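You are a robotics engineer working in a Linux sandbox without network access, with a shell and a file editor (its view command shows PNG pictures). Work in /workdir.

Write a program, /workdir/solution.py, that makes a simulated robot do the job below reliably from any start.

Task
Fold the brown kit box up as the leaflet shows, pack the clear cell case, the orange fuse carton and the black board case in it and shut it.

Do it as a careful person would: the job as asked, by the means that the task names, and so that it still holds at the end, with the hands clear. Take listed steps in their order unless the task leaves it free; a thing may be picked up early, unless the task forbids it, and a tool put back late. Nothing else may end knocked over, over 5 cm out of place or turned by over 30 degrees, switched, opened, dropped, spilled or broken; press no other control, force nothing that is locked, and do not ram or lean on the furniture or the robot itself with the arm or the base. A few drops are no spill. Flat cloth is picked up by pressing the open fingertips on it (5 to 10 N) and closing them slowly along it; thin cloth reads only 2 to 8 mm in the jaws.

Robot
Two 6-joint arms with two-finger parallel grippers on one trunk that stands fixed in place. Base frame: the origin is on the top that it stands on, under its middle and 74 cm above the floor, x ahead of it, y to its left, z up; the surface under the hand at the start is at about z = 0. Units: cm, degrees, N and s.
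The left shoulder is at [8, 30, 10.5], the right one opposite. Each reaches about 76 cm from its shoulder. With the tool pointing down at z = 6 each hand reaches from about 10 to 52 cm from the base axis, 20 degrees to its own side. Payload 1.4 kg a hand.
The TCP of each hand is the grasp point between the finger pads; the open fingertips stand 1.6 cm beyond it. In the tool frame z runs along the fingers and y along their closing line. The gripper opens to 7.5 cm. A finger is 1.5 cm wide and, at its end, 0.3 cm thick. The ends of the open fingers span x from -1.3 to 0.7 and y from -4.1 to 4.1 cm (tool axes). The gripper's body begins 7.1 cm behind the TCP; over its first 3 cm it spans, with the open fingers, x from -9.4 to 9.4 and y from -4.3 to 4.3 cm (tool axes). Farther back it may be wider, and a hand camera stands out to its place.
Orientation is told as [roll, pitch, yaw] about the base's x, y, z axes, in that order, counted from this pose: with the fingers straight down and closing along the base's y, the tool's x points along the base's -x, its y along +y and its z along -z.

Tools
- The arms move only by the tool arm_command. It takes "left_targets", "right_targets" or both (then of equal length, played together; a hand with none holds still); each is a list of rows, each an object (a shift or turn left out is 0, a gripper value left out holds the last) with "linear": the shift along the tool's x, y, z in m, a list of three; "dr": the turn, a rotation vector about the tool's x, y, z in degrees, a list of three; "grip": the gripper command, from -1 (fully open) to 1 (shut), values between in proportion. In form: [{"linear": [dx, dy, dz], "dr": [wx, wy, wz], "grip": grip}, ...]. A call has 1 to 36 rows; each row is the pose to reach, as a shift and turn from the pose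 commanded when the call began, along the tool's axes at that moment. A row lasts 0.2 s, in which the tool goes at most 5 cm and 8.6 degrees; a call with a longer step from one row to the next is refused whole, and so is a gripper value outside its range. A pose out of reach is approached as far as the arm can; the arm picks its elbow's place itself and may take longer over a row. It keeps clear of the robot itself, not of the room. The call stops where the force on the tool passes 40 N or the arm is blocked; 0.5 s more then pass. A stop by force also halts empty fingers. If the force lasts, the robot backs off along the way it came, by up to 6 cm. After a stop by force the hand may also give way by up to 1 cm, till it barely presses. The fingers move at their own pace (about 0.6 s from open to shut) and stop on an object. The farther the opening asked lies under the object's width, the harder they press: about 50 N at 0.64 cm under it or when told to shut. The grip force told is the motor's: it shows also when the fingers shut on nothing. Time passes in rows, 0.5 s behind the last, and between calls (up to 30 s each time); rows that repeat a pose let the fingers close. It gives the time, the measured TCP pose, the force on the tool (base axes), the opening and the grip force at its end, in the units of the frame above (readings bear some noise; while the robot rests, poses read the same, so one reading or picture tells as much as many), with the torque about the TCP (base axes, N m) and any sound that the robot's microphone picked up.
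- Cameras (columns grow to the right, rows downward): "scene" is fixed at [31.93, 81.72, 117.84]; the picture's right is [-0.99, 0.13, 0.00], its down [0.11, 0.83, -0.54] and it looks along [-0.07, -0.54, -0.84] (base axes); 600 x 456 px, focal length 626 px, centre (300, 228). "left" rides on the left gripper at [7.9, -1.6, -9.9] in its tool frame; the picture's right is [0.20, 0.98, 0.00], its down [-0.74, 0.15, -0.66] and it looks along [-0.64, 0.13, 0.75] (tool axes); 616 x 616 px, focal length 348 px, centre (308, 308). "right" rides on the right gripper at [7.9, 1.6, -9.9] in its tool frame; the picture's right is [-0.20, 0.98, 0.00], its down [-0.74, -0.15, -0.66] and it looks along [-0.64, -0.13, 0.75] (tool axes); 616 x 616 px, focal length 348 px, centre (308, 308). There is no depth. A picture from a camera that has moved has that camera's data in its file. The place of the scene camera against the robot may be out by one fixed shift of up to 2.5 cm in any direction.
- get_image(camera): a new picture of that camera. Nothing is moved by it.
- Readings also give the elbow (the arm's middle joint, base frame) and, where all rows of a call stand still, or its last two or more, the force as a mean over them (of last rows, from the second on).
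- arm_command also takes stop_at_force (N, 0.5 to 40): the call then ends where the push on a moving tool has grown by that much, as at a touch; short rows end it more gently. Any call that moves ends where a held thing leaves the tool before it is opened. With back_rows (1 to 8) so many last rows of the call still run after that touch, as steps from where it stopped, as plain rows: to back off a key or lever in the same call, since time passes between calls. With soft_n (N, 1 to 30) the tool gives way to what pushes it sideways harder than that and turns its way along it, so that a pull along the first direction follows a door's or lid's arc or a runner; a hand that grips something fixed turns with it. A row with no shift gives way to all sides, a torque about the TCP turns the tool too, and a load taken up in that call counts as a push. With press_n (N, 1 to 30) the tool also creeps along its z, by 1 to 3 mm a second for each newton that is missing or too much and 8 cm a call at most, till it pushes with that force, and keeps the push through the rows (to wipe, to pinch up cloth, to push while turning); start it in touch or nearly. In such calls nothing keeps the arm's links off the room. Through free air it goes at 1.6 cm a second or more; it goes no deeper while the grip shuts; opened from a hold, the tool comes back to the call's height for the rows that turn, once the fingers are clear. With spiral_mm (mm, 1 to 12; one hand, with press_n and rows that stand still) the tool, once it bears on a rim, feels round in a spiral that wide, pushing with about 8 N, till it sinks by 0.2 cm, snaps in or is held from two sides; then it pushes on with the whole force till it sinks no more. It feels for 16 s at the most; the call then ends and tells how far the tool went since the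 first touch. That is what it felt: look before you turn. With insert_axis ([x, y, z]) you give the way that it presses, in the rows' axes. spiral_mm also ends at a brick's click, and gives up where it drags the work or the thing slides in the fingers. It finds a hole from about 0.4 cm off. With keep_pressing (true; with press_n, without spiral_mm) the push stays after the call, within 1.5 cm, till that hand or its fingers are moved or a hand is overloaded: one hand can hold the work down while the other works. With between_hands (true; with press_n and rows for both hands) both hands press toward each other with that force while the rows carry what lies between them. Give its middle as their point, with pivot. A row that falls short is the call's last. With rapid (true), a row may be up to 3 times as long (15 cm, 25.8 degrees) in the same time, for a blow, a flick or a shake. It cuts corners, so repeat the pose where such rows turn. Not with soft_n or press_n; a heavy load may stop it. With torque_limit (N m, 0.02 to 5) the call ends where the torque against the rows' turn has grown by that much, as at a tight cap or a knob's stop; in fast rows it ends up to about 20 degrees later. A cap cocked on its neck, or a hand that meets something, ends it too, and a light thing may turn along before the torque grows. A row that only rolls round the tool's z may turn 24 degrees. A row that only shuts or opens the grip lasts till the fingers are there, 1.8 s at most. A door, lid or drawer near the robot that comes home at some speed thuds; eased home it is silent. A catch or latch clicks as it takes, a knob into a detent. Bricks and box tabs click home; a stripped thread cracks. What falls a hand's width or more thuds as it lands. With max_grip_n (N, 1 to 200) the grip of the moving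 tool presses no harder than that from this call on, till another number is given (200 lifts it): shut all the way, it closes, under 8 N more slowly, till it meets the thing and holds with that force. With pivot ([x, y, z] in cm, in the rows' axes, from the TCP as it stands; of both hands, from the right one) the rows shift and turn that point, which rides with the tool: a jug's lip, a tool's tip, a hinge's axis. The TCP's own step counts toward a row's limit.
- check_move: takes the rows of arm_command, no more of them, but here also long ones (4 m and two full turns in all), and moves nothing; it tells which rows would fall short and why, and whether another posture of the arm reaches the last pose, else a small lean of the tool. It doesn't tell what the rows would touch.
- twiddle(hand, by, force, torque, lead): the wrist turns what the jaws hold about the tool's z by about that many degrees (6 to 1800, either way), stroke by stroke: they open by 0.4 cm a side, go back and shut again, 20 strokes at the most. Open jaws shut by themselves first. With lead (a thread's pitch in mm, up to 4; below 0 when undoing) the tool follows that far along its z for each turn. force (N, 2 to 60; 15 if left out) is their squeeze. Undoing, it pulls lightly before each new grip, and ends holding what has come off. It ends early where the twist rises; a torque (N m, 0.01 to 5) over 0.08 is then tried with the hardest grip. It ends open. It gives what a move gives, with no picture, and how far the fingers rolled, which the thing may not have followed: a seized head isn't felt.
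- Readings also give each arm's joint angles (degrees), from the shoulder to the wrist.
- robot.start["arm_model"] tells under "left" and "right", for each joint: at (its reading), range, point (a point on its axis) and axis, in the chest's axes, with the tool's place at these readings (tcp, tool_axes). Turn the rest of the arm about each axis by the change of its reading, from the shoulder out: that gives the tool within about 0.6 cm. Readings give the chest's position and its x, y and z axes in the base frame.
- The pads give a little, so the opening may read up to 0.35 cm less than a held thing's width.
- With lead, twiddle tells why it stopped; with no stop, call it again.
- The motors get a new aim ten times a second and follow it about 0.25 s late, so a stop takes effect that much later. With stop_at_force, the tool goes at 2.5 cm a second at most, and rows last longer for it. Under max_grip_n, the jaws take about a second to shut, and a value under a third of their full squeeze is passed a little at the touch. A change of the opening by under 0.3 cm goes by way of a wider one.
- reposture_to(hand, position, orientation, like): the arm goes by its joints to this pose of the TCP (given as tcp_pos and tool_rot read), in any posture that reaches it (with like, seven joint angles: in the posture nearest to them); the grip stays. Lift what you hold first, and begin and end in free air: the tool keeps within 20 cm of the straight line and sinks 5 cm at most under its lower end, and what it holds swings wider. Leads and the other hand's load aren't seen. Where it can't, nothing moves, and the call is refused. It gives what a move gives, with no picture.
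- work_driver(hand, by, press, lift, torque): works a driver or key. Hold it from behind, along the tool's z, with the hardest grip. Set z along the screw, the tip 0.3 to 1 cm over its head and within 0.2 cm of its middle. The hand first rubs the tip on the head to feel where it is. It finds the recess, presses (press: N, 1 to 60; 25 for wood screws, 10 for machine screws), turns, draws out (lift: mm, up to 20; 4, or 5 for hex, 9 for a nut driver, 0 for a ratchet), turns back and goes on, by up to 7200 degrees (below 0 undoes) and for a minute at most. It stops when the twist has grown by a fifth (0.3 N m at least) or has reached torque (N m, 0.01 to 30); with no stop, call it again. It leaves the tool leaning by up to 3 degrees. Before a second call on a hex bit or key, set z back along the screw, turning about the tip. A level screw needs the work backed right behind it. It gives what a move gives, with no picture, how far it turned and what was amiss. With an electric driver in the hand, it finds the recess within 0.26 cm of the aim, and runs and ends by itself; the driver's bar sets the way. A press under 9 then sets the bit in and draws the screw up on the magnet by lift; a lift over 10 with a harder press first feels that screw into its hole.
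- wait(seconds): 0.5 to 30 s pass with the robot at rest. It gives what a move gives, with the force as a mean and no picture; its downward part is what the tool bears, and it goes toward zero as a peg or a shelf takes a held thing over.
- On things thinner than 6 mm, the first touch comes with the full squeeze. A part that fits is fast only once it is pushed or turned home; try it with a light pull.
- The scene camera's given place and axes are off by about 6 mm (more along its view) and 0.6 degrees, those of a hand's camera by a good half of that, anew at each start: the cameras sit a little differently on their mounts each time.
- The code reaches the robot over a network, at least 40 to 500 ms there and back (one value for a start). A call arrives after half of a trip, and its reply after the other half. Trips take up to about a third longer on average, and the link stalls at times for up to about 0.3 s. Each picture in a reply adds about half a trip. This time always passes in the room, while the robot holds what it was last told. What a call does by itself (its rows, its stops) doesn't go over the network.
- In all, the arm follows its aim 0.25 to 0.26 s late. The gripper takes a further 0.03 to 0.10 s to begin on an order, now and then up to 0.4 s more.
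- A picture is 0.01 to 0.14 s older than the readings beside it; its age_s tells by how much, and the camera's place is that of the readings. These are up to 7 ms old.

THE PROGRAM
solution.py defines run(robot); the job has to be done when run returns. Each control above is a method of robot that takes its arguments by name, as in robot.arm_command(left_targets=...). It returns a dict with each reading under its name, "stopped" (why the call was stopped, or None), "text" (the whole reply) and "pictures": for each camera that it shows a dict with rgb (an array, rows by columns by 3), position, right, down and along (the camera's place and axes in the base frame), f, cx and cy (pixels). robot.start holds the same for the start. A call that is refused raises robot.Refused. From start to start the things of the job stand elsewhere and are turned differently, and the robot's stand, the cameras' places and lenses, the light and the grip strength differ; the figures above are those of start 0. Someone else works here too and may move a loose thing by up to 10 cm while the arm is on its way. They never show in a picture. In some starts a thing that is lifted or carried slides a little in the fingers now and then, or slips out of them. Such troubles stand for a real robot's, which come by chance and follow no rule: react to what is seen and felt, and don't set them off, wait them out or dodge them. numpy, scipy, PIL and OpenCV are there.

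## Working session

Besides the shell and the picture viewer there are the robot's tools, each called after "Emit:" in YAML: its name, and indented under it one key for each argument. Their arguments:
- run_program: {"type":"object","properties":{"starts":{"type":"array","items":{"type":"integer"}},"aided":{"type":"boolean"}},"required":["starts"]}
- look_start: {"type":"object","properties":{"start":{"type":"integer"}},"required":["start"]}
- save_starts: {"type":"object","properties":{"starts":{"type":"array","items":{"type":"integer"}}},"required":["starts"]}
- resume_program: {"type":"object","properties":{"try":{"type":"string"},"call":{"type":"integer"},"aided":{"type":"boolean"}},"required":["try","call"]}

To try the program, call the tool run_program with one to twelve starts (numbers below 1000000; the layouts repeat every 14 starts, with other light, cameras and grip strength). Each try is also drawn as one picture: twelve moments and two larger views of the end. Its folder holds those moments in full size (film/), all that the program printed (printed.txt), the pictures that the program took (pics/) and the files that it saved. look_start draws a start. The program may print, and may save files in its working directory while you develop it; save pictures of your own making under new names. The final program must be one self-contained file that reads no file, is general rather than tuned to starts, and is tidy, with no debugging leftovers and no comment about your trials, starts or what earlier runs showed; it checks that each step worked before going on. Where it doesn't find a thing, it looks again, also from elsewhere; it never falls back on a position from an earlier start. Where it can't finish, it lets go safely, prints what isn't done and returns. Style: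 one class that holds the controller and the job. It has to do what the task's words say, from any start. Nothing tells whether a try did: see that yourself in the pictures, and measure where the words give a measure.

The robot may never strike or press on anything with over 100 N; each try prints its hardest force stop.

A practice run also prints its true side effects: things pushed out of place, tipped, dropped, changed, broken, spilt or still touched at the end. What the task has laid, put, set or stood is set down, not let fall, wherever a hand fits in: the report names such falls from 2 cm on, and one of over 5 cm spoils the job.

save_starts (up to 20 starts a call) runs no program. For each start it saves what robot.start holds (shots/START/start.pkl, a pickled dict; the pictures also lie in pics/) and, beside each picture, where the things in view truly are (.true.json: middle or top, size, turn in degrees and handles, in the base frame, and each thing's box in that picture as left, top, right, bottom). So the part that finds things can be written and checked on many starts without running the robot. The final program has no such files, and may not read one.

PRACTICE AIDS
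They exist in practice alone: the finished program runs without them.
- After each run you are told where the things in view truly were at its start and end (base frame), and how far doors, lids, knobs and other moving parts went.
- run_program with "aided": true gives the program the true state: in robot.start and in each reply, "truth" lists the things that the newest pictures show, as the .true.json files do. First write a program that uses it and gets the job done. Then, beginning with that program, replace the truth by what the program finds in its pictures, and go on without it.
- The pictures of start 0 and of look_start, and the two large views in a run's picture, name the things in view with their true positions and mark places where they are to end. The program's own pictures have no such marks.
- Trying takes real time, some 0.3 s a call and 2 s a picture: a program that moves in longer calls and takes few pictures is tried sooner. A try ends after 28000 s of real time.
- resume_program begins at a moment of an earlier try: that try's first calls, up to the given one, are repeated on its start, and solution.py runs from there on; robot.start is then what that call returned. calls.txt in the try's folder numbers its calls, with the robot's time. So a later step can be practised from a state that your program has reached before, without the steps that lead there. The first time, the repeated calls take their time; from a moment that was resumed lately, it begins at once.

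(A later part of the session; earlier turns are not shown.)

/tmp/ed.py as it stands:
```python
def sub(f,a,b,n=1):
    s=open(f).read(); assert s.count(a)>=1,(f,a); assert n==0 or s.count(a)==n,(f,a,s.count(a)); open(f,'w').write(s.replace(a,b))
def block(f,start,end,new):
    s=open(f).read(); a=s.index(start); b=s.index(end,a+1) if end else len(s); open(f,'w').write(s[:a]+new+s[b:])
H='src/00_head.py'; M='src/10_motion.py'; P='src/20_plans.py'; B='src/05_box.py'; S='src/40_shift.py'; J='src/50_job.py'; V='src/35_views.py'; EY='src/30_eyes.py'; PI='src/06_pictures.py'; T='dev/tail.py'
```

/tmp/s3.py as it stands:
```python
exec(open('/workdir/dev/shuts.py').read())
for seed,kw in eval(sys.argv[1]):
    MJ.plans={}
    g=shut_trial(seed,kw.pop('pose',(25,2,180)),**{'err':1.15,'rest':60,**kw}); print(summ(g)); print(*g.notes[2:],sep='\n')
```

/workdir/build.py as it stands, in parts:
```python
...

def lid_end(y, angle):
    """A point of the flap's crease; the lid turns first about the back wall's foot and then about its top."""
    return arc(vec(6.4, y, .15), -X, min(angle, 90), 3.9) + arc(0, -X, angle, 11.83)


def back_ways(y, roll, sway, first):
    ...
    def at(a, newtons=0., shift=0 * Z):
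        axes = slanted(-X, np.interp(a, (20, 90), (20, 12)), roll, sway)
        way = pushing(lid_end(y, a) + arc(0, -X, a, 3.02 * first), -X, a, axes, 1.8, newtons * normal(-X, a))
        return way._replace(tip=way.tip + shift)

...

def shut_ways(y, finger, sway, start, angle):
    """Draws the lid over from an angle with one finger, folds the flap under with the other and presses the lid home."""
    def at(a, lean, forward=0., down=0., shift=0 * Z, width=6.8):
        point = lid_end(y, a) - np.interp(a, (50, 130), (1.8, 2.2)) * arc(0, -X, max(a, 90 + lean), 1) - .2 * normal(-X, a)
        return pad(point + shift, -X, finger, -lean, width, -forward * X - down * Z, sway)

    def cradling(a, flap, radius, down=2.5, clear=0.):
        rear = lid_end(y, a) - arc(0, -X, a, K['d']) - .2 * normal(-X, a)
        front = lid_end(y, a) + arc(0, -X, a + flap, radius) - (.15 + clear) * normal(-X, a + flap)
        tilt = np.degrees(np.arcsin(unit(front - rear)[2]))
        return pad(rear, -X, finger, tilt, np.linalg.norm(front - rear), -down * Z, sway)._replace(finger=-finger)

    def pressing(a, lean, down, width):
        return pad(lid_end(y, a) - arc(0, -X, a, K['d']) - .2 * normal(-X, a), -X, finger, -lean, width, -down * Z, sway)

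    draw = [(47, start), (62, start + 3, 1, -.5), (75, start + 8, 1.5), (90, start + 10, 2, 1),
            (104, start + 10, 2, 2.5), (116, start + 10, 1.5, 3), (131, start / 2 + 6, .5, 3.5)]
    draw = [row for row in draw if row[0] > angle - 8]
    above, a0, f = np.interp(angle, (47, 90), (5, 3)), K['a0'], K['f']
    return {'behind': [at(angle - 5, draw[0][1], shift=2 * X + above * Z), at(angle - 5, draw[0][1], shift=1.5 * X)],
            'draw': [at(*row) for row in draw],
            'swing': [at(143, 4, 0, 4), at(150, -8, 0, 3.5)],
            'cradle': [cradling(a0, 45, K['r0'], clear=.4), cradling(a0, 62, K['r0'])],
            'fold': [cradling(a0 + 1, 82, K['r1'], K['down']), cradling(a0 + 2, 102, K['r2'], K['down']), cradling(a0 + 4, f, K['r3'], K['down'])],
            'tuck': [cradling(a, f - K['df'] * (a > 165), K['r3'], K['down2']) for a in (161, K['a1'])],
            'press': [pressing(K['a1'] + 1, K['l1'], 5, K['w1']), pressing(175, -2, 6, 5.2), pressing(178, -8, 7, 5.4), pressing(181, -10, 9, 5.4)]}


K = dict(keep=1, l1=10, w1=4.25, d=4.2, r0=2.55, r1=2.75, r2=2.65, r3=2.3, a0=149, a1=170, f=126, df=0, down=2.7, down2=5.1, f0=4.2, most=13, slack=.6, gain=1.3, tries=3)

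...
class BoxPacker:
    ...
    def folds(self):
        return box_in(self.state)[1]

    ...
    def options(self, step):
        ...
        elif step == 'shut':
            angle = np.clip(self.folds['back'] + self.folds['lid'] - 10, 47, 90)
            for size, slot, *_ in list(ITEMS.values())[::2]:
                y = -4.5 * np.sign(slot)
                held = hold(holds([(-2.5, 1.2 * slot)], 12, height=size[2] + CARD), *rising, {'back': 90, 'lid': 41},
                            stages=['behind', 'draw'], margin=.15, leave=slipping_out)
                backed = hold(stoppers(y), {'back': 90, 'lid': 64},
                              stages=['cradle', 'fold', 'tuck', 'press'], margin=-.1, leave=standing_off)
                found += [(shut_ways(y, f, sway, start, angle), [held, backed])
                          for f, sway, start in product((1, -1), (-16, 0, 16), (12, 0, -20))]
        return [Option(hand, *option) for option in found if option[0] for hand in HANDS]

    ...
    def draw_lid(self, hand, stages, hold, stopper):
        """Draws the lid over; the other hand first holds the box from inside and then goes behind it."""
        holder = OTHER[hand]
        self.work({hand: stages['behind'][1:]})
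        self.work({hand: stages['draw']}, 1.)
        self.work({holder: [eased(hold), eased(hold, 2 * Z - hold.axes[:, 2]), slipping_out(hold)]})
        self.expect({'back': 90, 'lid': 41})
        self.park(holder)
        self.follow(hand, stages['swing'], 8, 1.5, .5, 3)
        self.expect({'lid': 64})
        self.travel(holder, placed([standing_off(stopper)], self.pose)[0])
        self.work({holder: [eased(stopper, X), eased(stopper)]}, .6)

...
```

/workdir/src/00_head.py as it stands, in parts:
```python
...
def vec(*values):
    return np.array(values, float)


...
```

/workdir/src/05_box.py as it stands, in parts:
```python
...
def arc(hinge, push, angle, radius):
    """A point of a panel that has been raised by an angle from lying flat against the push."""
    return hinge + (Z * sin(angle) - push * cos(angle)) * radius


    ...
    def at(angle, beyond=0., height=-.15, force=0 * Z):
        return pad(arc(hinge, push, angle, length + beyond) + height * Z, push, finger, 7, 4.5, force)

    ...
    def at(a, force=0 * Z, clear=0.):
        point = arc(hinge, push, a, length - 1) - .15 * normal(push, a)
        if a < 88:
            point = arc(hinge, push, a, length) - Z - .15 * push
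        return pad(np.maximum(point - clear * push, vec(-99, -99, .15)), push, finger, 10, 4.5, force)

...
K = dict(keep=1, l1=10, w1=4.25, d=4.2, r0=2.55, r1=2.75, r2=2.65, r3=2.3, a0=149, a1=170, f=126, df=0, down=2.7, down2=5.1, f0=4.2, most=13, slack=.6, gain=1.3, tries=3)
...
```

```bash
cd /workdir; for k in 5 2 9; do echo == $k; awk '/STEP 20/{p=1} p' runs/077_start$k/log.txt | grep -v "  see\|station\|  item\|search" | cut -c1-170 | head -48; done
```

```text
== 5
#856 t1601 STEP 20 shut shut_lid cpu59 pics145
#856 t1601  slide left [0.  9.3 1.7] [ 0.  0. -1.] 38 [  21.   14. -160.]
#861 t1622   slide l [0.1 9.1 2.6] e[ 0.1 -0.2 -0.1] F[ 2. -0.  3.] w2.6 | box[19.2  4.4 15. ]
#862 t1626   slide l [-0.   9.2  1.5] e[-0.  -0.1 -0.2] F[0. 1. 2.] w0.3 | 
#874 t1644   slide l [0.  9.3 6.6] e[ 0.   0.  -0.1] F[-1.  2. -2.] w2.6 | box[  21.3   14.1 -160. ]
#876 t1645 PLAN shut [  21.    13.9 -160. ] 1.0 left [16.8 -4.5 13.7] [ 0.   0.3 -1. ] -1 hold[-2.5  6.   2.6][-0.  -0.6 -0.8] hold[ 6.9 -4.6  2. ][-0.4 -0.4 -0.8]
#882 t1659   take r [-2.5  6.1  3.7] e[-0.   0.1  0.1] F[-0.  1.  1.] w0.0 | 
#883 t1661   take r [-2.6  6.2  2.3] e[-0.1  0.2 -0.3] F[ 3.  4. 12.] w0.0 | 
#888 t1671   take l [16.8 -4.3 13.8] e[-0.1  0.2  0.1] F[1. 2. 2.] w6.8 | 
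#889 t1672   behind l [16.3 -4.5  9.1] e[-0.   0.   0.4] F[5. 3. 4.] w6.8 | 
#891 t1678   draw l [-2.9 -4.6 10.9] e[ 0.3 -0.1 -0.2] F[3. 1. 4.] w6.8 | back=91 lid=39
#892 t1680   shut_lid r [-5.8  7.2  7. ] e[ 0.2 -0.1 -0.2] F[12.  2. -3.] w0.0 | 
#897 t1689   swing f6 l [-4.8 -4.8  9. ] e[ 0.4 -0.3 -0.5] F[-4.  2.  4.] w6.8 | RBE=90 lid=60
#901 t1704   shut_lid r [ 6.9 -4.5  1.9] e[-0.1  0.  -0.2] F[ 3.  5. -1.] w0.0 | 
#902 t1706   cradle l [-3.7 -4.7  8.6] e[-0.1 -0.2 -0.4] F[ 2.  0. -1.] w3.6 | back=88 lid=65 flap=79 box[  21.4   14.3 -162. ]
#903 t1707   shut_lid l [-2.7 -4.8  8.2] e[ 0.8 -0.3 -0.3] F[-3.  0.  2.] w3.4 r [ 6.4 -4.5  2. ] e[-0.5  0.1 -0.1] F[5. 2. 1.] w0.0 | back=84 lid=69 flap=110
#904 t1708   shut_lid l [-2.6 -4.9  7.7] e[ 0.9 -0.4 -0.3] F[ 1. -0. -0.] w2.8 r [ 6.4 -4.5  2. ] e[-0.5  0.1 -0.1] F[6. 1. 1.] w0.0 | lid=71 flap=124
#905 t1710   shut_lid l [-2.8 -4.9  7.1] e[ 1.1 -0.4  0. ] F[-2.  1.  4.] w2.8 r [ 6.4 -4.5  2. ] e[-0.6  0.1 -0.1] F[5. 2. 0.] w0.0 | lid=74
#906 t1711   shut_lid l [-3.1 -4.9  6.2] e[ 1.  -0.4  0. ] F[-1.  0.  3.] w2.8 r [ 6.4 -4.5  2. ] e[-0.6  0.1 -0. ] F[4. 2. 1.] w0.0 | lid=79
#907 t1712   shut_lid l [-3.4 -4.9  5.5] e[ 1.  -0.4  0.1] F[-3.  3.  4.] w2.8 r [ 6.4 -4.5  2. ] e[-0.6  0.1 -0. ] F[4. 1. 1.] w0.0 | lid=83
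#908 t1714   press l [-4.3 -4.7  4.9] e[ 0.5 -0.2 -0.2] F[-4.  2.  1.] w3.6 r [ 6.7 -4.7  1.9] e[-0.3 -0.1 -0.1] F[0. 0. 1.] w0.0 | back=86 lid=86 flap=94
#909 t1716   press l [-4.8 -4.8  4.3] e[ 0.6 -0.3 -0.1] F[-2. -0.  9.] w4.4 | inner=98 back=90 lid=94 flap=86 box[  21.8   14.5 -164. ]
#910 t1717   shut_lid r [ 7.8 -4.3  4.6] e[-0.2  0.2 -0.6] F[ 0.  4. -5.] w0.0 | 
#919 t1738 SAW back 87/87±0.8 lid 91/93±0.9 flap 88/86±6.2 | back=87
#920 t1742 END cpu73 pics151 
== 2
#984 t1876 STEP 20 shut shut_lid cpu84 pics162
#984 t1876  slide left [0.  9.3 1.7] [ 0.  0. -1.] 39 [  21.   14. -160.]
#989 t1905   slide l [0.  9.2 2.7] e[ 0.  -0.1  0. ] F[ 1. -1.  4.] w2.7 | RS=88 box[18.6  5.8 16. ]
#990 t1908   slide l [-0.2  9.2  1.5] e[-0.2 -0.1 -0.2] F[1. 1. 1.] w0.2 | 
#1002 t1926   slide l [0.1 9.2 6.6] e[ 0.1 -0.1 -0.1] F[-0. -2. -4.] w2.6 | back=45 box[  21.6   13.7 -160. ]
#1007 t1934 PLAN shut [  20.9   13.5 -160. ] 0.4 left [16.8 -4.5 13.7] [ 0.   0.3 -1. ] -1 hold[-2.5  6.   2.6][-0.  -0.6 -0.8] hold[ 7.2 -4.5  2. ][-0.3 -0.2 -0.9]
#1012 t1944   take r [-2.4  6.   3.8] e[ 0.1 -0.   0.2] F[-0. -0.  2.] w0.1 | 
#1013 t1946   take r [-2.4  6.2  2.5] e[ 0.1  0.2 -0.1] F[ 0.  0. 15.] w0.0 | 
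#1017 t1953   take l [16.7 -4.5 13.5] e[-0.1 -0.  -0.2] F[2. 1. 1.] w6.8 | 
#1018 t1954   behind l [16.3 -4.5  8.8] e[-0.   0.   0.1] F[3. 3. 4.] w6.8 | 
#1020 t1961   draw l [-2.8 -4.5 10.9] e[ 0.3 -0.  -0.2] F[2. 1. 5.] w6.8 | back=91 LW=106 lid=37
#1021 t1963   shut_lid r [-5.9  7.3  7.2] e[0.1 0.1 0. ] F[ 9.  3. -2.] w0.1 | LW=102
#1027 t1973   swing f5 l [-4.6 -5.   9.1] e[ 0.6 -0.5 -0.5] F[-3.  2.  4.] w6.8 | lid=59
#1030 t1982   shut_lid r [ 7.2 -4.4  2. ] e[-0.   0.2 -0.1] F[ 2.  5. -1.] w0.1 | 
#1031 t1984   cradle l [-3.8 -4.9  8.5] e[-0.1 -0.4 -0.4] F[ 2. -1. -1.] w3.7 | back=87 lid=66 flap=80 box[  21.7   13.8 -161. ]
#1032 t1986   shut_lid l [-2.6 -5.   8.3] e[ 0.9 -0.5 -0.2] F[ 0. -1. -1.] w3.2 r [ 6.6 -4.4  2.1] e[-0.6  0.2  0.1] F[5. 1. 1.] w0.0 | LBE=90 back=82 lid=68 flap=116
#1033 t1987   shut_lid l [-2.2 -5.   7.8] e[ 1.3 -0.5 -0.2] F[ 2. -0. -0.] w3.1 r [ 6.6 -4.4  2.1] e[-0.6  0.2  0.1] F[ 6. -0.  1.] w0.0 | flap=128
#1034 t1989   shut_lid l [-2.3 -5.   7.1] e[ 1.6 -0.5  0.1] F[ 0. -1.  2.] w3.1 r [ 6.5 -4.4  2.1] e[-0.7  0.2  0.1] F[ 5.  2. -1.] w0.0 | back=86 flap=134
#1035 t1991   shut_lid l [-2.  -5.   6.7] e[ 2.1 -0.5  0.5] F[-1. -0.  3.] w3.1 r [ 6.6 -4.4  2.1] e[-0.6  0.2  0.1] F[5. 2. 1.] w0.0 | back=84 lid=72 flap=139
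#1036 t1993   shut_lid l [-2.  -5.1  6.1] e[ 2.3 -0.6  0.8] F[-1. -1.  7.] w2.9 r [ 6.6 -4.4  2.1] e[-0.6  0.2  0.1] F[4. 3. 0.] w0.0 | lid=76 flap=144
#1037 t1994   press l [-3.4 -5.   5.6] e[ 1.3 -0.5  0.4] F[-1.  1.  4.] w3.6 r [ 6.9 -4.6  2.1] e[-0.2 -0.1  0. ] F[ 1.  5. -0.] w0.1 | back=91 flap=128
#1038 t1996   press l [-4.4 -5.1  4.3] e[ 1.  -0.6 -0.2] F[-2.  2. 11.] w4.3 | lid=93 flap=88
#1039 t1997   shut_lid r [ 8.3 -4.5  4.8] e[ 0.1  0.1 -0.4] F[-1.  1. -4.] w0.1 | 
#1052 t2027 SAW back 55/53±1.6 lid 54/55±1.6 flap 75/82±4.3 | back=53 lid=55 flap=82
#1052 t2027 PLAN shut [  21.2   13.9 -161. ] 0.4 left [ 6.4 -4.5 17.4] [-0.2  0.3 -1. ] -1 hold[-2.5  6.   2.6][-0.  -0.6 -0.8] hold[ 6.9 -4.6  2. ][-0.4 -0.4 -0.8]
#1058 t2049   take r [-2.5  6.   3.9] e[ 0.  -0.   0.3] F[-1.  0.  2.] w0.1 | 
#1059 t2051   take r [-2.4  6.1  2.5] e[ 0.1  0.1 -0.1] F[-1.  1. 14.] w0.0 | 
#1063 t2057   take l [ 6.4 -4.5 17.3] e[-0.   0.  -0.1] F[1. 1. 1.] w6.8 | 
#1064 t2058   behind l [ 6.1 -4.6 14.6] e[ 0.1 -0.1  0.1] F[2. 2. 3.] w6.8 | 
#1065 t2061   draw l [-2.6 -4.8 11.5] e[ 0.6 -0.3 -0.2] F[ 4. -0.  3.] w6.8 | LBE=95 lid=67
#1066 t2063   shut_lid r [-6.   7.4  7. ] e[-0.   0.2 -0.1] F[10.  2. -3.] w0.1 | 
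#1073 t2074   swing f8 l [-4.  -5.2  9.3] e[ 1.2 -0.7 -0.2] F[ 0. -1.  7.] w6.8 | back=74 LW=99 RBE=105 RW=100 box[  23.4   14.6 -169. ]
#1076 t2083   shut_lid r [ 6.9 -4.4  2. ] e[-0.   0.2 -0. ] F[ 2.  4. -1.] w0.1 | LBE=101 back=77 RBE=100
#1077 t2085   cradle l [-3.7 -5.1  8.8] e[-0.1 -0.6 -0.1] F[-0.  0.  2.] w3.6 | LBE=98 RBE=93 flap=122 box[  23.6   14.7 -170. ]
#1078 t2086     ! ['stopped in row 2 (left hand): the held thing left the tool; the commanded pose is now the measured one'] [3.1, 0.8, 1.7] [-0.6, 0.0, -0.2]
#1079 t2087   shut_lid l [-1.9 -5.1  8.4] e[ 1.6 -0.6 -0.2] F[-2.  0.  1.] w3.2 r [ 5.4 -4.1  2.4] e[-1.5  0.5  0.4] F[ 5.  6. -1.] w0.0 | LBE=91 RBE=89 flap=140 box[  23
#1080 t2088   shut_lid l [-1.8 -5.2  8.3] e[ 1.7 -0.7  0.3] F[-1.  1.  4.] w2.6 r [ 5.5 -4.1  2.4] e[-1.5  0.5  0.4] F[ 3.  6. -0.] w0.0 | flap=148
#1081 t2089   shut_lid l [-1.6 -5.1  7.9] e[ 2.3 -0.6  0.8] F[-1.  1.  6.] w2.8 r [ 5.4 -4.1  2.4] e[-1.5  0.5  0.4] F[ 3.  5. -0.] w0.0 | 
#1082 t2091   shut_lid l [-1.4 -5.   7.4] e[ 2.7 -0.5  1.1] F[ 1. -2. 10.] w2.8 r [ 5.4 -4.1  2.5] e[-1.5  0.5  0.4] F[ 4.  4. -1.] w0.0 | flap=151
#1083 t2092   shut_lid l [-1.4 -5.1  6.9] e[ 3.  -0.6  1.6] F[ 0.  1. 12.] w2.8 r [ 5.4 -4.1  2.5] e[-1.6  0.5  0.5] F[ 3.  5. -0.] w0.0 | flap=152
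#1084 t2094   press l [-2.3 -5.   6.3] e[ 2.5 -0.5  1.1] F[-5.  1. 11.] w3.6 r [ 6.2 -4.7  2.3] e[-0.7 -0.1  0.2] F[1. 4. 0.] w0.1 | LBE=95 back=82 RBE=93 RW=97 flap=147
#1085 t2095   shut_lid r [ 7.8 -4.5  4.9] e[-0.2  0.1 -0.3] F[-0.  1. -2.] w0.1 | lid=69
#1087 t2103     ! ['stopped in row 5 (left hand): the held thing left the tool; the commanded pose is now the measured one'] [2.5, -0.5, 0.1] [0.9, -0.9, -0.4]
#1099 t2125 SAW back 52/47±2.1 lid 45/50±2.0 flap 75/89±6.2 | LBE=90 back=47 LW=94 lid=50 RBE=88 flap=89 box[  27.3   15.1 -170. ]
#1099 t2125  slide left [0.  9.3 1.7] [-0.3  0.  -0.9] 5 [  22.5   12.5 -175. ]
#1105 t2156   slide l [-0.2  9.3  2.4] e[-0.2 -0.  -0.3] F[1. 1. 3.] w2.6 | 
#1106 t2160   slide l [-0.1  9.1  1. ] e[-0.1 -0.2 -0.7] F[-0.  1.  2.] w0.2 | 
#1109 t2165   slide l [-0.4  9.1  6.3] e[-0.4 -0.2 -0.4] F[ 0. -0. -4.] w2.6 | box[  23.3   12.5 -175. ]
== 9
#861 t1640 STEP 20 shut shut_lid cpu67 pics144
#861 t1640 PLAN shut [19.4  4.  14.2] 0.6 right [17.3 -4.5 13.1] [ 0.2  0.5 -0.8] -1 hold[-2.5  6.   2.6][ 0.3 -0.5 -0.8] hold[ 7.2 -4.6  1.9][-0.4 -0.4 -0.8]
#866 t1664   take l [-2.4  6.   3.7] e[ 0.1 -0.   0.1] F[-1.  1.  4.] w0.1 | 
#867 t1666   take l [-2.6  6.2  2.5] e[-0.1  0.2 -0.1] F[-2. -1. 15.] w0.0 | 
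#873 t1676   take r [17.3 -4.5 13.1] e[0.  0.  0.1] F[-6. -3. -2.] w6.8 | 
#874 t1677   behind r [16.9 -4.6  7.9] e[ 0.1 -0.1 -0.2] F[10.  3.  2.] w6.8 | back=41
#876 t1683   draw r [-3.1 -4.8  9.9] e[-0.  -0.3 -0.8] F[ 0. -1. -0.] w6.9 | back=91 lid=43
#877 t1686   shut_lid l [-6.6  7.1  6.9] e[ 0.   0.1 -0.3] F[ 4. -0. -2.] w0.1 | flap=46
#884 t1701   swing f2 r [-4.9 -5.   9.1] e[ 0.3 -0.5 -0.4] F[ 0. -1.  1.] w6.8 | lid=62
#886 t1707   shut_lid l [ 7.1 -4.6  1.7] e[-0.1  0.1 -0.2] F[ 4. -1. -0.] w0.1 | 
#887 t1710   cradle r [-4.  -4.9  8.5] e[-0.4 -0.4 -0.4] F[2. 1. 2.] w3.6 | back=88 lid=70 flap=48 box[19.  4. 13.]
#888 t1711   shut_lid r [-3.7 -4.9  8.2] e[-0.2 -0.4 -0.3] F[-2.  2.  4.] w3.2 l [ 6.7 -4.5  1.8] e[-0.4  0.1 -0.1] F[ 8. -1. -1.] w0.0 | back=84 lid=74 flap=70 RBE=89
#889 t1713   shut_lid r [-2.2 -4.9  8.1] e[ 1.3 -0.4  0.1] F[1. 3. 2.] w2.8 l [ 5.7 -4.8  2.2] e[-1.4 -0.2  0.2] F[ 5. -3. -0.] w0.1 | back=90 lid=72 flap=48 box[18.3  3.
#890 t1714   shut_lid r [-2.  -4.9  7.5] e[ 1.9 -0.4  0.5] F[3. 1. 2.] w2.8 l [ 5.7 -4.8  2.2] e[-1.5 -0.1  0.3] F[ 4. -3. -0.] w0.1 | lid=74
#891 t1716   shut_lid r [-2.3 -5.   6.8] e[ 1.9 -0.5  0.5] F[3. 2. 2.] w2.8 l [ 5.6 -4.8  2.2] e[-1.5 -0.1  0.3] F[ 4. -3. -0.] w0.1 | lid=79
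#892 t1717   shut_lid r [-2.5 -5.   6.1] e[ 1.9 -0.5  0.7] F[2. 2. 5.] w2.8 l [ 5.6 -4.7  2.2] e[-1.6 -0.1  0.3] F[ 5. -2. -0.] w0.1 | lid=84 flap=42
#893 t1718   press r [-3.4 -4.6  5.8] e[ 1.3 -0.1  0.6] F[ 2. -1.  5.] w3.5 l [ 6.4 -4.8  1.8] e[-0.7 -0.2 -0.1] F[-1. -1. -1.] w0.1 | flap=30 box[17.3  3.9  6. ]
#894 t1720   press r [-4.2 -4.5  5. ] e[1.2 0.  0.5] F[-3. -3. 10.] w4.4 | lid=86 flap=27 box[16.2  3.4  2. ]
#895 t1721   shut_lid l [ 7.9 -4.7  5. ] e[-0.3 -0.1 -0.1] F[-3.  0. -4.] w0.1 | 
#906 t1743 SAW back 51/52±1.3 lid 52/51±1.2 flap 76/40±6.0 | back=52 lid=51 flap=40 box[22.  3. 28.]
#906 t1743  slide right [ 0.  -9.3  1.7] [ 0.6  0.  -0.8] 29 [ 21.3 -13.3 150.6]
#910 t1767   slide r [ 0.1 -9.5  2.7] e[ 0.1 -0.2  0. ] F[-1.  1.  2.] w2.6 | 
#911 t1771   slide r [ 0.1 -9.4  1.7] e[ 0.1 -0.1 -0. ] F[1. 0. 3.] w0.2 | box[22.1  2.7 29. ]
#920 t1784   slide r [ 0.2 -9.2  6.5] e[ 0.2  0.1 -0.2] F[ 0.  1. -3.] w2.6 | box[ 21.1 -12.9 151. ]
#922 t1786  slide right [ 0.  -9.3  1.7] [ 0.3  0.  -0.9] 3 [ 21. -14. 160.]
#927 t1797   slide r [-0.  -9.4  2.6] e[-0.  -0.1 -0.1] F[0. 2. 2.] w2.6 | 
#928 t1800   slide r [ 0.  -9.4  1.8] e[ 0.  -0.1  0.1] F[-1.  0.  4.] w0.2 | 
#931 t1805   slide r [ 0.2 -9.3  6.5] e[ 0.2 -0.  -0.2] F[-1.  0. -3.] w2.6 | box[ 20.5 -13.6 159. ]
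#933 t1806 PLAN shut [ 20.8 -13.9 159.5] 0.9 right [ 6.4  4.5 17.4] [-0.2 -0.3 -1. ] 1 hold[-2.5 -6.   2.5][ 0.   0.6 -0.8] hold[7.3 4.6 2. ][-0.3  0.5 -0.8]
#938 t1816   take l [-2.5 -6.   3.6] e[ 0.  -0.   0.1] F[-0.  1.  2.] w0.1 | 
#939 t1818   take l [-2.4 -6.1  2.4] e[ 0.1 -0.1 -0.1] F[-1.  1. 14.] w0.0 | 
#943 t1824   take r [ 6.4  4.5 17.3] e[-0.  -0.  -0.1] F[0. 0. 1.] w6.8 | 
#944 t1825   behind r [ 5.9  4.5 14.5] e[-0.  -0.   0.1] F[ 2. -3.  4.] w6.8 | 
#945 t1828   draw r [-3.1  4.5 11.6] e[ 0.1  0.  -0.1] F[ 3. -1.  5.] w6.8 | back=70 lid=67
#946 t1831   shut_lid l [-5.9 -7.3  7.1] e[ 0.1 -0.1 -0. ] F[11. -1. -2.] w0.1 | 
#957 t1844   swing f8 r [-5.1  4.8  8.7] e[ 0.1  0.3 -0.8] F[-4. -2.  3.] w6.8 | LBE=92 LW=98 back=84 lid=72 RW=97
#960 t1856   shut_lid l [7.4 4.5 1.9] e[ 0.2 -0.1 -0.1] F[ 3. -4. -0.] w0.1 | LBE=90 RBE=92
#961 t1858   cradle r [-3.6  4.8  8.5] e[ 0.   0.3 -0.4] F[ 2.  2. -3.] w3.7 | lid=74 flap=47 RBE=89
#962 t1860   shut_lid r [-3.1  4.9  8.2] e[ 0.3  0.4 -0.3] F[-1.  1.  1.] w3.4 l [7.1 4.4 1.9] e[-0.2 -0.2 -0.1] F[ 8. -4.  0.] w0.0 | flap=76
#963 t1861   shut_lid r [-3.5  4.9  7.6] e[ 0.   0.4 -0.4] F[-0.  2.  1.] w2.8 l [7.1 4.4 2. ] e[-0.2 -0.2 -0.1] F[ 7. -2.  0.] w0.0 | lid=75 flap=82
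#964 t1862   shut_lid r [-3.9  4.9  6.9] e[-0.   0.4 -0.2] F[-2. -0.  2.] w2.8 l [7.  4.4 2. ] e[-0.2 -0.2 -0.1] F[ 7. -3.  0.] w0.0 | lid=79 flap=76
#965 t1864   shut_lid r [-4.1  4.8  6.5] e[0.1 0.3 0.3] F[-1.  1.  7.] w2.8 l [7.  4.4 2. ] e[-0.2 -0.3 -0.1] F[ 6. -3.  1.] w0.0 | lid=80
#966 t1865   shut_lid r [-4.2  4.8  6.4] e[0.2 0.3 1.1] F[-2.  3. 12.] w2.8 l [7.  4.4 2. ] e[-0.2 -0.2 -0.1] F[ 8. -4.  1.] w0.0 | 
#967 t1866   press r [-5.2  4.5  5.1] e[-0.4  0.  -0.1] F[-3. -1.  4.] w3.6 l [7.3 4.5 1.9] e[ 0.  -0.1 -0.1] F[ 3. -5. -1.] w0.1 | back=88 lid=85 flap=48
#968 t1868   press r [-5.4  4.6  5.2] e[-0.   0.1  0.7] F[-3.  1. 16.] w4.4 | lid=88 flap=11
#969 t1870   shut_lid l [8.3 4.5 5. ] e[ 0.1 -0.2 -0.3] F[-1.  0. -3.] w0.1 | 
#983 t1901 SAW back 63/74±2.8 lid 60/54±3.4 flap 74/41±4.9 | LBE=88 back=74 lid=54 flap=41 box[  13.6   -9.1 -171. ]
#983 t1901  slide right [ 0.  -9.3  1.7] [ 0.3  0.  -0.9] 11 [ 21. -14. 160.]
```

```bash
cd /workdir; for k in 2 3 7 9 12; do echo == $k; awk '/STEP 20/{p=1} p' runs/077_start$k/log.txt | grep  "  draw\|swing\|  press\|SAW" | cut -c1-170 | head -32; done
```

```text
== 2
#1020 t1961   draw l [-2.8 -4.5 10.9] e[ 0.3 -0.  -0.2] F[2. 1. 5.] w6.8 | back=91 LW=106 lid=37
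#1027 t1973   swing f5 l [-4.6 -5.   9.1] e[ 0.6 -0.5 -0.5] F[-3.  2.  4.] w6.8 | lid=59
#1037 t1994   press l [-3.4 -5.   5.6] e[ 1.3 -0.5  0.4] F[-1.  1.  4.] w3.6 r [ 6.9 -4.6  2.1] e[-0.2 -0.1  0. ] F[ 1.  5. -0.] w0.1 | back=91 flap=128
#1038 t1996   press l [-4.4 -5.1  4.3] e[ 1.  -0.6 -0.2] F[-2.  2. 11.] w4.3 | lid=93 flap=88
#1052 t2027 SAW back 55/53±1.6 lid 54/55±1.6 flap 75/82±4.3 | back=53 lid=55 flap=82
#1065 t2061   draw l [-2.6 -4.8 11.5] e[ 0.6 -0.3 -0.2] F[ 4. -0.  3.] w6.8 | LBE=95 lid=67
#1073 t2074   swing f8 l [-4.  -5.2  9.3] e[ 1.2 -0.7 -0.2] F[ 0. -1.  7.] w6.8 | back=74 LW=99 RBE=105 RW=100 box[  23.4   14.6 -169. ]
#1084 t2094   press l [-2.3 -5.   6.3] e[ 2.5 -0.5  1.1] F[-5.  1. 11.] w3.6 r [ 6.2 -4.7  2.3] e[-0.7 -0.1  0.2] F[1. 4. 0.] w0.1 | LBE=95 back=82 RBE=93 RW=97 flap=147
#1099 t2125 SAW back 52/47±2.1 lid 45/50±2.0 flap 75/89±6.2 | LBE=90 back=47 LW=94 lid=50 RBE=88 flap=89 box[  27.3   15.1 -170. ]
#1123 t2192   draw r [-2.6  4.8 10.5] e[ 0.5  0.3 -0.2] F[-6. -6.  6.] w6.9 | lid=67
#1132 t2203   swing f7 r [-3.8  5.6  8.2] e[ 1.4  1.1 -1.3] F[-3. -5.  6.] w6.8 | LBE=99 back=84 lid=70 RW=95
#1144 t2228   press r [-2.7  5.3  5.7] e[2.1 0.8 0.6] F[-2. -3.  6.] w3.7 l [6.7 4.3 2. ] e[-0.4 -0.2  0. ] F[0. 0. 0.] w0.0 | back=88 LW=92 lid=73 flap=138
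#1145 t2230   press r [-4.1  5.5  4.3] e[ 1.3  1.  -0.2] F[-2. -3. 12.] w4.4 | back=91 lid=93 RBE=90 flap=96
#1159 t2257 SAW back 95/45±0.6 lid 73/50±0.7 flap 75/89±6.1 | LBE=88 back=45 lid=50 RS=90 RBE=88 RW=92 flap=89 box[  24.7   11.7 -180. ]
#1189 t2327   draw r [-2.6  4.9 10.6] e[ 0.5  0.4 -0.2] F[ 0. -1.  2.] w6.8 | back=66 lid=67 flap=89
#1197 t2338   swing f7 r [-3.4  5.8  8.8] e[ 1.8  1.3 -0.7] F[-0. -3.  8.] w6.8 | LBE=98 back=77 RBE=99 box[  25.7   10.7 -180. ]
#1207 t2360   press r [-2.9  5.4  5.8] e[1.9 0.9 0.7] F[-1. -1.  6.] w3.7 l [6.9 4.5 1.9] e[-0.2 -0.  -0.1] F[ 0. -2. -0.] w0.0 | back=88 LW=90 lid=73 flap=137
#1208 t2362   press r [-4.2  5.7  4.3] e[ 1.2  1.2 -0.2] F[-1. -1. 10.] w4.3 | inner=98 back=91 lid=93 flap=96
#1221 t2385 SAW back 77/41±0.6 lid 88/44±0.6 flap 76/89±6.1 | back=41 lid=44 flap=89 box[ 23.8  12.3 176. ]
== 3
#1061 t1995   draw l [-2.8 -4.8 10.9] e[ 0.4 -0.3 -0.2] F[1. 4. 4.] w6.8 | back=91 lid=39
#1067 t2006   swing f5 l [-4.4 -5.1  9. ] e[ 0.8 -0.6 -0.5] F[-3.  1.  4.] w6.8 | lid=60
#1077 t2030   press l [-3.3 -5.1  5.4] e[ 1.5 -0.6  0.3] F[-3.  1.  4.] w3.7 r [ 7.  -4.7  1.9] e[-0.2 -0.  -0. ] F[1. 1. 0.] w0.0 | back=91 lid=76 flap=129 box[  22.2   
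#1078 t2032   press l [-4.5 -5.3  4.3] e[ 0.9 -0.8 -0.2] F[-2. -1.  8.] w4.4 | lid=93 flap=88
#1091 t2064 SAW back 49/30±1.7 lid 54/68±1.7 flap 74/108±2.2 | back=30 lid=68 flap=108 LBE=87 box[  20.   12. -177.]
#1115 t2111   draw l [-2.4 -4.9 11.2] e[ 0.8 -0.4 -0.4] F[4. 0. 3.] w6.9 | back=68 lid=67 LBE=95
#1124 t2126   swing f8 l [-3.9 -5.3  9.2] e[ 1.3 -0.8 -0.3] F[-1. -1.  6.] w6.8 | back=73 LBE=102 LW=97 box[  24.    14.7 -170. ]
#1134 t2148   press l [-2.4 -5.2  5.9] e[ 2.4 -0.7  0.8] F[-2.  1.  5.] w4.0 r [ 6.5 -4.9  2.3] e[-0.6 -0.2  0.4] F[-1.  2.  0.] w0.0 | back=84 lid=69 flap=144 LW=94
#1150 t2179 SAW back 52/52±1.2 lid 51/50±1.4 flap 86/84±1.4 | RBE=89 back=52 lid=50 flap=84 box[  27.    16.4 -166. ]
#1173 t2223   draw l [-2.6 -5.  10.9] e[ 0.5 -0.5 -0.2] F[2. 1. 5.] w6.8 | lid=67 flap=85
#1181 t2238   swing f7 l [-4.1 -5.3  9.3] e[ 1.1 -0.8 -0.2] F[ 1. -0.  7.] w6.8 | RBE=97 back=76 RW=101 LW=92 box[  23.    14.6 -167. ]
#1193 t2262   press l [-2.5 -5.4  6. ] e[ 2.3 -0.9  0.8] F[-3.  2.  8.] w3.8 r [ 6.6 -4.6  2.2] e[-0.7  0.   0.2] F[-0.  2.  0.] w0.0 | back=86 lid=70 flap=142
#1212 t2305 SAW back 35/51±3.7 lid -9/54±5.0 flap 70/87±6.2 | back=51 lid=54 flap=87 LBE=88 box[ 28.8  16.  -99. ]
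#1279 t2464   draw l [-0.5  4.9 11.6] e[2.6 0.4 0.8] F[ 2. -2.  9.] w6.8 | RBE=100 back=52 lid=71 box[21.6  5.7 32. ]
#1291 t2482   swing f8 l [-3.2  5.5  9.1] e[ 2.   1.  -0.4] F[1. 1. 9.] w6.8 | RBE=120 back=70 LS=91 RW=101 lid=66 LBE=120 LW=92 box[19.9  4.8 39. ]
#1302 t2503   press l [-3.6  4.9  5.8] e[1.2 0.4 0.7] F[3. 1. 6.] w3.7 r [6.1 4.7 1.8] e[-0.7  0.2 -0.3] F[ 1. -0. -1.] w0.0 | back=40 lid=79 flap=92 box[13.8  0.7 35. ]
#1303 t2505   press l [-2.6  5.   4.2] e[ 2.8  0.5 -0.2] F[ 4. -4. 15.] w4.7 | back=-0 lid=103
#1321 t2544 SAW back 62/22±3.6 lid 60/59±3.7 flap 73/87±6.0 | back=22 lid=59 flap=87 box[13.6  0.3 33. ]
== 7
#837 t1774   draw r [ 1.  -5.3 11.9] e[ 4.1 -0.8  1.2] F[ 4. -1. -0.] w6.8 | back=82 lid=7 flap=65 box[20.7  8.2 16. ]
#844 t1792   swing f1 r [-5.2 -4.9  9.1] e[ 0.  -0.4 -0.4] F[-8. -0. -2.] w6.8 | back=74 box[ 15.4  10.3 -11. ]
#855 t1812   press r [-4.9 -5.9  3.2] e[-0.2 -1.4 -1.9] F[-3. -2.  1.] w3.6 l [ 6.  -4.6  2.4] e[-1.2 -0.   0.4] F[-4.  2.  0.] w0.0 | back=43 lid=37 flap=99 RW=103 box[ 
#856 t1815   press r [-6.2 -6.4  1.9] e[-0.8 -1.9 -2.6] F[-7.  0. -0.] w4.4 | flap=101 box[ 15.9  12.7 -21. ]
#874 t1855 SAW back 38/33±2.3 lid 17/23±3.0 flap 70/67±2.4 | back=33 lid=23 flap=67 box[ 13.3  14.6 -34. ]
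#917 t1951   draw l [-3.1 -4.7 10.8] e[ 0.1 -0.2 -0.3] F[1. 0. 1.] w6.8 | back=90 lid=41
#923 t1964   swing f5 l [-4.6 -5.   9.1] e[ 0.6 -0.5 -0.4] F[-2.  3.  4.] w6.8 | lid=59
#933 t1986   press l [-3.2 -5.   5.4] e[ 1.6 -0.5  0.2] F[-2. -1.  5.] w3.7 r [ 6.9 -4.7  2. ] e[-0.2 -0.1  0. ] F[0. 1. 2.] w0.0 | back=91 flap=130
#934 t1988   press l [-4.5 -5.2  4.3] e[ 0.9 -0.7 -0.2] F[-1.  1.  9.] w4.4 | lid=93 flap=88
#948 t2023 SAW back 42/31±1.5 lid 57/52±1.5 flap 74/75±6.0 | back=31 lid=52 flap=75 RBE=88
#961 t2055   draw l [-2.9 -4.8 10.9] e[ 0.2 -0.3 -0.2] F[3. 1. 5.] w6.8 | lid=67
#967 t2067   swing f5 l [-3.8 -5.3  9.3] e[ 1.4 -0.8 -0.2] F[-0. -0.  6.] w6.7 | LW=99 back=76 box[  23.1   14.6 -165. ]
#977 t2092   press l [-2.2 -5.2  5.9] e[ 2.6 -0.7  0.8] F[ 0. -0.  5.] w3.8 r [ 6.6 -4.7  2.2] e[-0.6 -0.1  0.2] F[-1.  3.  1.] w0.0 | back=83 lid=72 flap=144 RW=102
#993 t2127 SAW back 53/52±1.2 lid 54/55±1.3 flap 89/88±1.5 | LW=93 back=52 lid=55 flap=88 box[  22.8   14.3 -164. ]
#1005 t2155   draw l [-2.4 -4.7 11.4] e[ 0.8 -0.2 -0.2] F[ 7. -1.  1.] w6.8 | lid=67
#1013 t2171   swing f7 l [-3.6 -5.4  9.1] e[ 1.6 -0.9 -0.4] F[ 2. -3.  4.] w6.8 | back=70 RBE=91 box[  24.8   14.7 -175. ]
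#1023 t2193   press l [-2.2 -5.1  6.1] e[ 2.6 -0.6  0.9] F[ 1. -0.  9.] w3.8 r [ 6.7 -4.7  2.3] e[-0.5 -0.1  0.2] F[1. 3. 1.] w0.0 | back=81 lid=68
#1039 t2232 SAW back 53/43±1.0 lid 39/48±1.0 flap 75/89±6.2 | back=43 lid=48 flap=89 RBE=87 box[  28.4   14.9 -177. ]
#1064 t2289   draw l [-2.5 -4.8 11.3] e[ 0.7 -0.3  0.2] F[2. 3. 5.] w6.8 | lid=68 flap=89
#1072 t2303   swing f5 l [-4.3 -5.6  8.9] e[ 0.9 -1.1 -0.6] F[-2. -1.  1.] w6.8 | LW=92 back=82 RBE=92
#1082 t2326   press l [-4.1 -4.8  5.5] e[ 0.7 -0.3  0.3] F[ 2. -1.  3.] w5.0 r [ 6.7 -4.7  2. ] e[-0.4 -0.1  0.1] F[ 0.  3. -0.] w0.0 | back=86 lid=80 flap=95
#1083 t2328   press l [-4.7 -5.2  4.4] e[ 0.7 -0.7 -0.1] F[-2.  2. 10.] w4.4 | lid=96 flap=89 box[  22.5   14.2 -161. ]
#1096 t2358 SAW back 52/52±1.2 lid 50/58±1.4 flap 80/89±2.1 | back=52 lid=58 box[  21.2   12.2 -172. ]
#1108 t2387   draw l [-2.4 -4.7 11.5] e[ 0.8 -0.2 -0.2] F[ 7. -0.  1.] w6.8 | LBE=92 lid=67
#1116 t2402   swing f6 l [-3.7 -5.4  9.2] e[ 1.5 -0.9 -0.3] F[ 2. -2.  5.] w6.8 | back=71 RBE=94 box[ 23.2  12.6 178. ]
#1127 t2429   press l [-1.5 -5.2  6.5] e[ 3.3 -0.7  1.4] F[-1.  0.  9.] w3.7 r [ 6.6 -4.7  2.2] e[-0.6 -0.1  0.2] F[-0.  1.  1.] w0.0 | back=76 flap=143 RW=99
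#1144 t2469 SAW back 47/47±2.5 lid 53/53±3.1 flap 75/90±6.2 | back=47 lid=53 flap=90 box[ 26.9  12.2 177. ]
== 9
#876 t1683   draw r [-3.1 -4.8  9.9] e[-0.  -0.3 -0.8] F[ 0. -1. -0.] w6.9 | back=91 lid=43
#884 t1701   swing f2 r [-4.9 -5.   9.1] e[ 0.3 -0.5 -0.4] F[ 0. -1.  1.] w6.8 | lid=62
#893 t1718   press r [-3.4 -4.6  5.8] e[ 1.3 -0.1  0.6] F[ 2. -1.  5.] w3.5 l [ 6.4 -4.8  1.8] e[-0.7 -0.2 -0.1] F[-1. -1. -1.] w0.1 | flap=30 box[17.3  3.9  6. ]
#894 t1720   press r [-4.2 -4.5  5. ] e[1.2 0.  0.5] F[-3. -3. 10.] w4.4 | lid=86 flap=27 box[16.2  3.4  2. ]
#906 t1743 SAW back 51/52±1.3 lid 52/51±1.2 flap 76/40±6.0 | back=52 lid=51 flap=40 box[22.  3. 28.]
#945 t1828   draw r [-3.1  4.5 11.6] e[ 0.1  0.  -0.1] F[ 3. -1.  5.] w6.8 | back=70 lid=67
#957 t1844   swing f8 r [-5.1  4.8  8.7] e[ 0.1  0.3 -0.8] F[-4. -2.  3.] w6.8 | LBE=92 LW=98 back=84 lid=72 RW=97
#967 t1866   press r [-5.2  4.5  5.1] e[-0.4  0.  -0.1] F[-3. -1.  4.] w3.6 l [7.3 4.5 1.9] e[ 0.  -0.1 -0.1] F[ 3. -5. -1.] w0.1 | back=88 lid=85 flap=48
#968 t1868   press r [-5.4  4.6  5.2] e[-0.   0.1  0.7] F[-3.  1. 16.] w4.4 | lid=88 flap=11
#983 t1901 SAW back 63/74±2.8 lid 60/54±3.4 flap 74/41±4.9 | LBE=88 back=74 lid=54 flap=41 box[  13.6   -9.1 -171. ]
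#1044 t2057   draw l [-2.9 -5.1 10.6] e[ 0.2 -0.6 -0.5] F[1. 1. 4.] w6.8 | back=68 lid=67
#1051 t2069   swing f5 l [-4.6 -5.7  7.4] e[ 0.6 -1.2 -2.1] F[-6.  7.  2.] w6.8 | LW=94 back=85 lid=78 RW=92
#1061 t2091   press l [-5.1 -4.9  5.4] e[-0.3 -0.4  0.2] F[-7.  3.  5.] w3.6 r [ 7.3 -4.6  2.1] e[ 0.  -0.   0.1] F[-0. -2.  1.] w0.0 | lid=86 flap=45
#1062 t2093   press l [-5.2 -5.1  5.2] e[ 0.1 -0.6  0.7] F[-2. -2. 11.] w4.5 | lid=91 flap=9
#1075 t2124 SAW back 54/52±0.9 lid 52/54±1.1 flap 75/25±6.2 | back=52 lid=54 flap=25
#1109 t2205   draw r [-2.5  4.1 11.3] e[ 0.7 -0.4 -0.3] F[7. 5. 6.] w6.9 | back=68 lid=67
#1116 t2221   swing f3 r [-4.8  3.9  9.1] e[ 0.4 -0.6 -0.4] F[ 0. -1.  3.] w6.9 | back=83 lid=70 RBE=91
#1125 t2238   press r [-3.1  3.7  5.6] e[ 1.7 -0.8  0.5] F[2. 1. 6.] w3.5 l [6.5 4.2 1.8] e[-0.7 -0.2 -0.3] F[ 2. -1. -1.] w0.0 | back=91 flap=12 RBE=91 box[17.9 -2.  -4.
#1126 t2240   press r [-4.4  4.1  4.9] e[ 1.  -0.4  0.4] F[-1. -6. 13.] w4.4 | box[16.  -1.3 -2. ]
#1138 t2262 SAW back 53/52±1.2 lid 51/54±1.2 flap 75/27±6.2 | back=52 lid=54 flap=27 RBE=89 box[19.6 -2.5  4. ]
== 12
#816 t1455   draw l [-3.1  4.5 10.8] e[ 0.1  0.  -0.2] F[ 2. -0.  3.] w6.8 | back=91 RBE=91 lid=40
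#822 t1464   swing f5 l [-4.8  4.8  9.1] e[ 0.4  0.3 -0.4] F[-1. -3.  3.] w6.8 | lid=61
#839 t1491 SAW back 50/50±1.1 lid 32/32±1.2 flap 70/64±4.3 | back=50 RBE=88 lid=32 box[19.5  7.5 30. ]
#865 t1549   draw r [-3.8 -5.2 10.4] e[-0.6 -0.7 -0.7] F[4. 5. 3.] w6.8 | back=88 lid=48 flap=70
#874 t1572   swing f3 r [-5.3 -5.   9. ] e[-0.  -0.5 -0.5] F[-3. -3. -1.] w6.8 | back=91 RBE=90 lid=62
#884 t1594   press r [-4.6 -4.9  4.8] e[ 0.1 -0.4 -0.3] F[-1. -3.  1.] w3.7 l [ 6.8 -4.6  1.8] e[-0.4  0.1 -0.2] F[ 2. -0. -2.] w0.0 | lid=80 LW=98 flap=118 box[17.8  3.6
#885 t1596   press r [-5.2 -4.9  4.2] e[ 0.2 -0.4 -0.3] F[-4. -2.  7.] w4.4 | lid=93 flap=88
#895 t1616 SAW back 85/86±1.3 lid 93/91±1.5 flap 88/88±6.2 | back=86 LBE=89 lid=91
```

```bash
cd /workdir; export OMP_NUM_THREADS=1; cat > /tmp/e1.py <<'E'
exec(open('/tmp/ed.py').read())
sub(B,'''def lid_end(y, angle):
    """A point of the flap's crease; the lid turns first about the back wall's foot and then about its top."""
    return arc(vec(6.4, y, .15), -X, min(angle, 90), 3.9) + arc(0, -X, angle, 11.83)
''','''def lid_end(y, angle, bent=0.):
    """A point of the flap's crease; the lid turns first about the back wall's foot and then about its top.

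    The more the lid's own crease is bent already, the later the back wall comes upright.
    """
    behind = np.interp(bent, (25, 52), (0, 1)) * np.interp(angle, (106, 131, 150, 165, 178), K['beh'])
    return arc(vec(6.4, y, .15), -X, min(angle, 90) - behind, 3.9) + arc(0, -X, angle, 11.83)
''')
s=open(B).read(); a=s.index('def shut_ways'); b=s.index('K = dict')
t=s[a:b].replace('lid_end(y, a)','lid_end(y, a, bent)').replace('start, angle):','start, angle, bent):')
t=t.replace("'swing': [at(143, 4, 0, 4), at(150, -8, 0, 3.5)],","'swing': [at(143, 4, 0, 4), *[at(K['deep'], -8, 0, 4)] * (bent > 35), at(150, -8, 0, 3.5)],")
open(B,'w').write(s[:a]+t+s[b:])
sub(B,"K = dict(","K = dict(beh=(38,20,11,7,0), deep=160, sw=8, ")
sub(P,"shut_ways(y, f, sway, start, angle)","shut_ways(y, f, sway, start, angle, self.folds['lid'])")
sub(J,"stages['swing'], 8,","stages['swing'], K['sw'],")
E
python /tmp/e1.py; python /tmp/s3.py "[(1,dict(start=(52,54))),(2,dict(start=(52,54)))]" | cut -c1-210
```

```text
Traceback (most recent call last):
  File "/tmp/s3.py", line 4, in <module>
    g=shut_trial(seed,kw.pop('pose',(25,2,180)),**{'err':1.15,'rest':60,**kw}); print(summ(g)); print(*g.notes[2:],sep='\n')
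  File "<string>", line 113, in shut_trial
  File "/workdir/build.py", line 2417, in shut_lid
    hand, stages, (hold, stopper) = self.take(step)
                                    ~~~~~~~~~^^^^^^
  File "/workdir/build.py", line 2238, in take
    plan = self.bring(step, self.options(step), self.best_plan)
                            ~~~~~~~~~~~~^^^^^^
  File "<string>", line 91, in options
  File "/workdir/build.py", line 1485, in options
    found += [(shut_ways(y, f, sway, start, angle, self.folds['lid']), [held, backed])
               ~~~~~~~~~^^^^^^^^^^^^^^^^^^^^^^^^^^^^^^^^^^^^^^^^^^^^^
  File "/workdir/build.py", line 549, in shut_ways
    'swing': [at(143, 4, 0, 4), *[at(K['deep'], -8, 0, 4)] * (bent > 35), at(150, -8, 0, 3.5)],
                                 ~~~~~~~~~~~~~~~~~~~~~~~~~~^~~~~~~~~~~~~
TypeError: can't multiply sequence by non-int of type 'numpy.bool'
```

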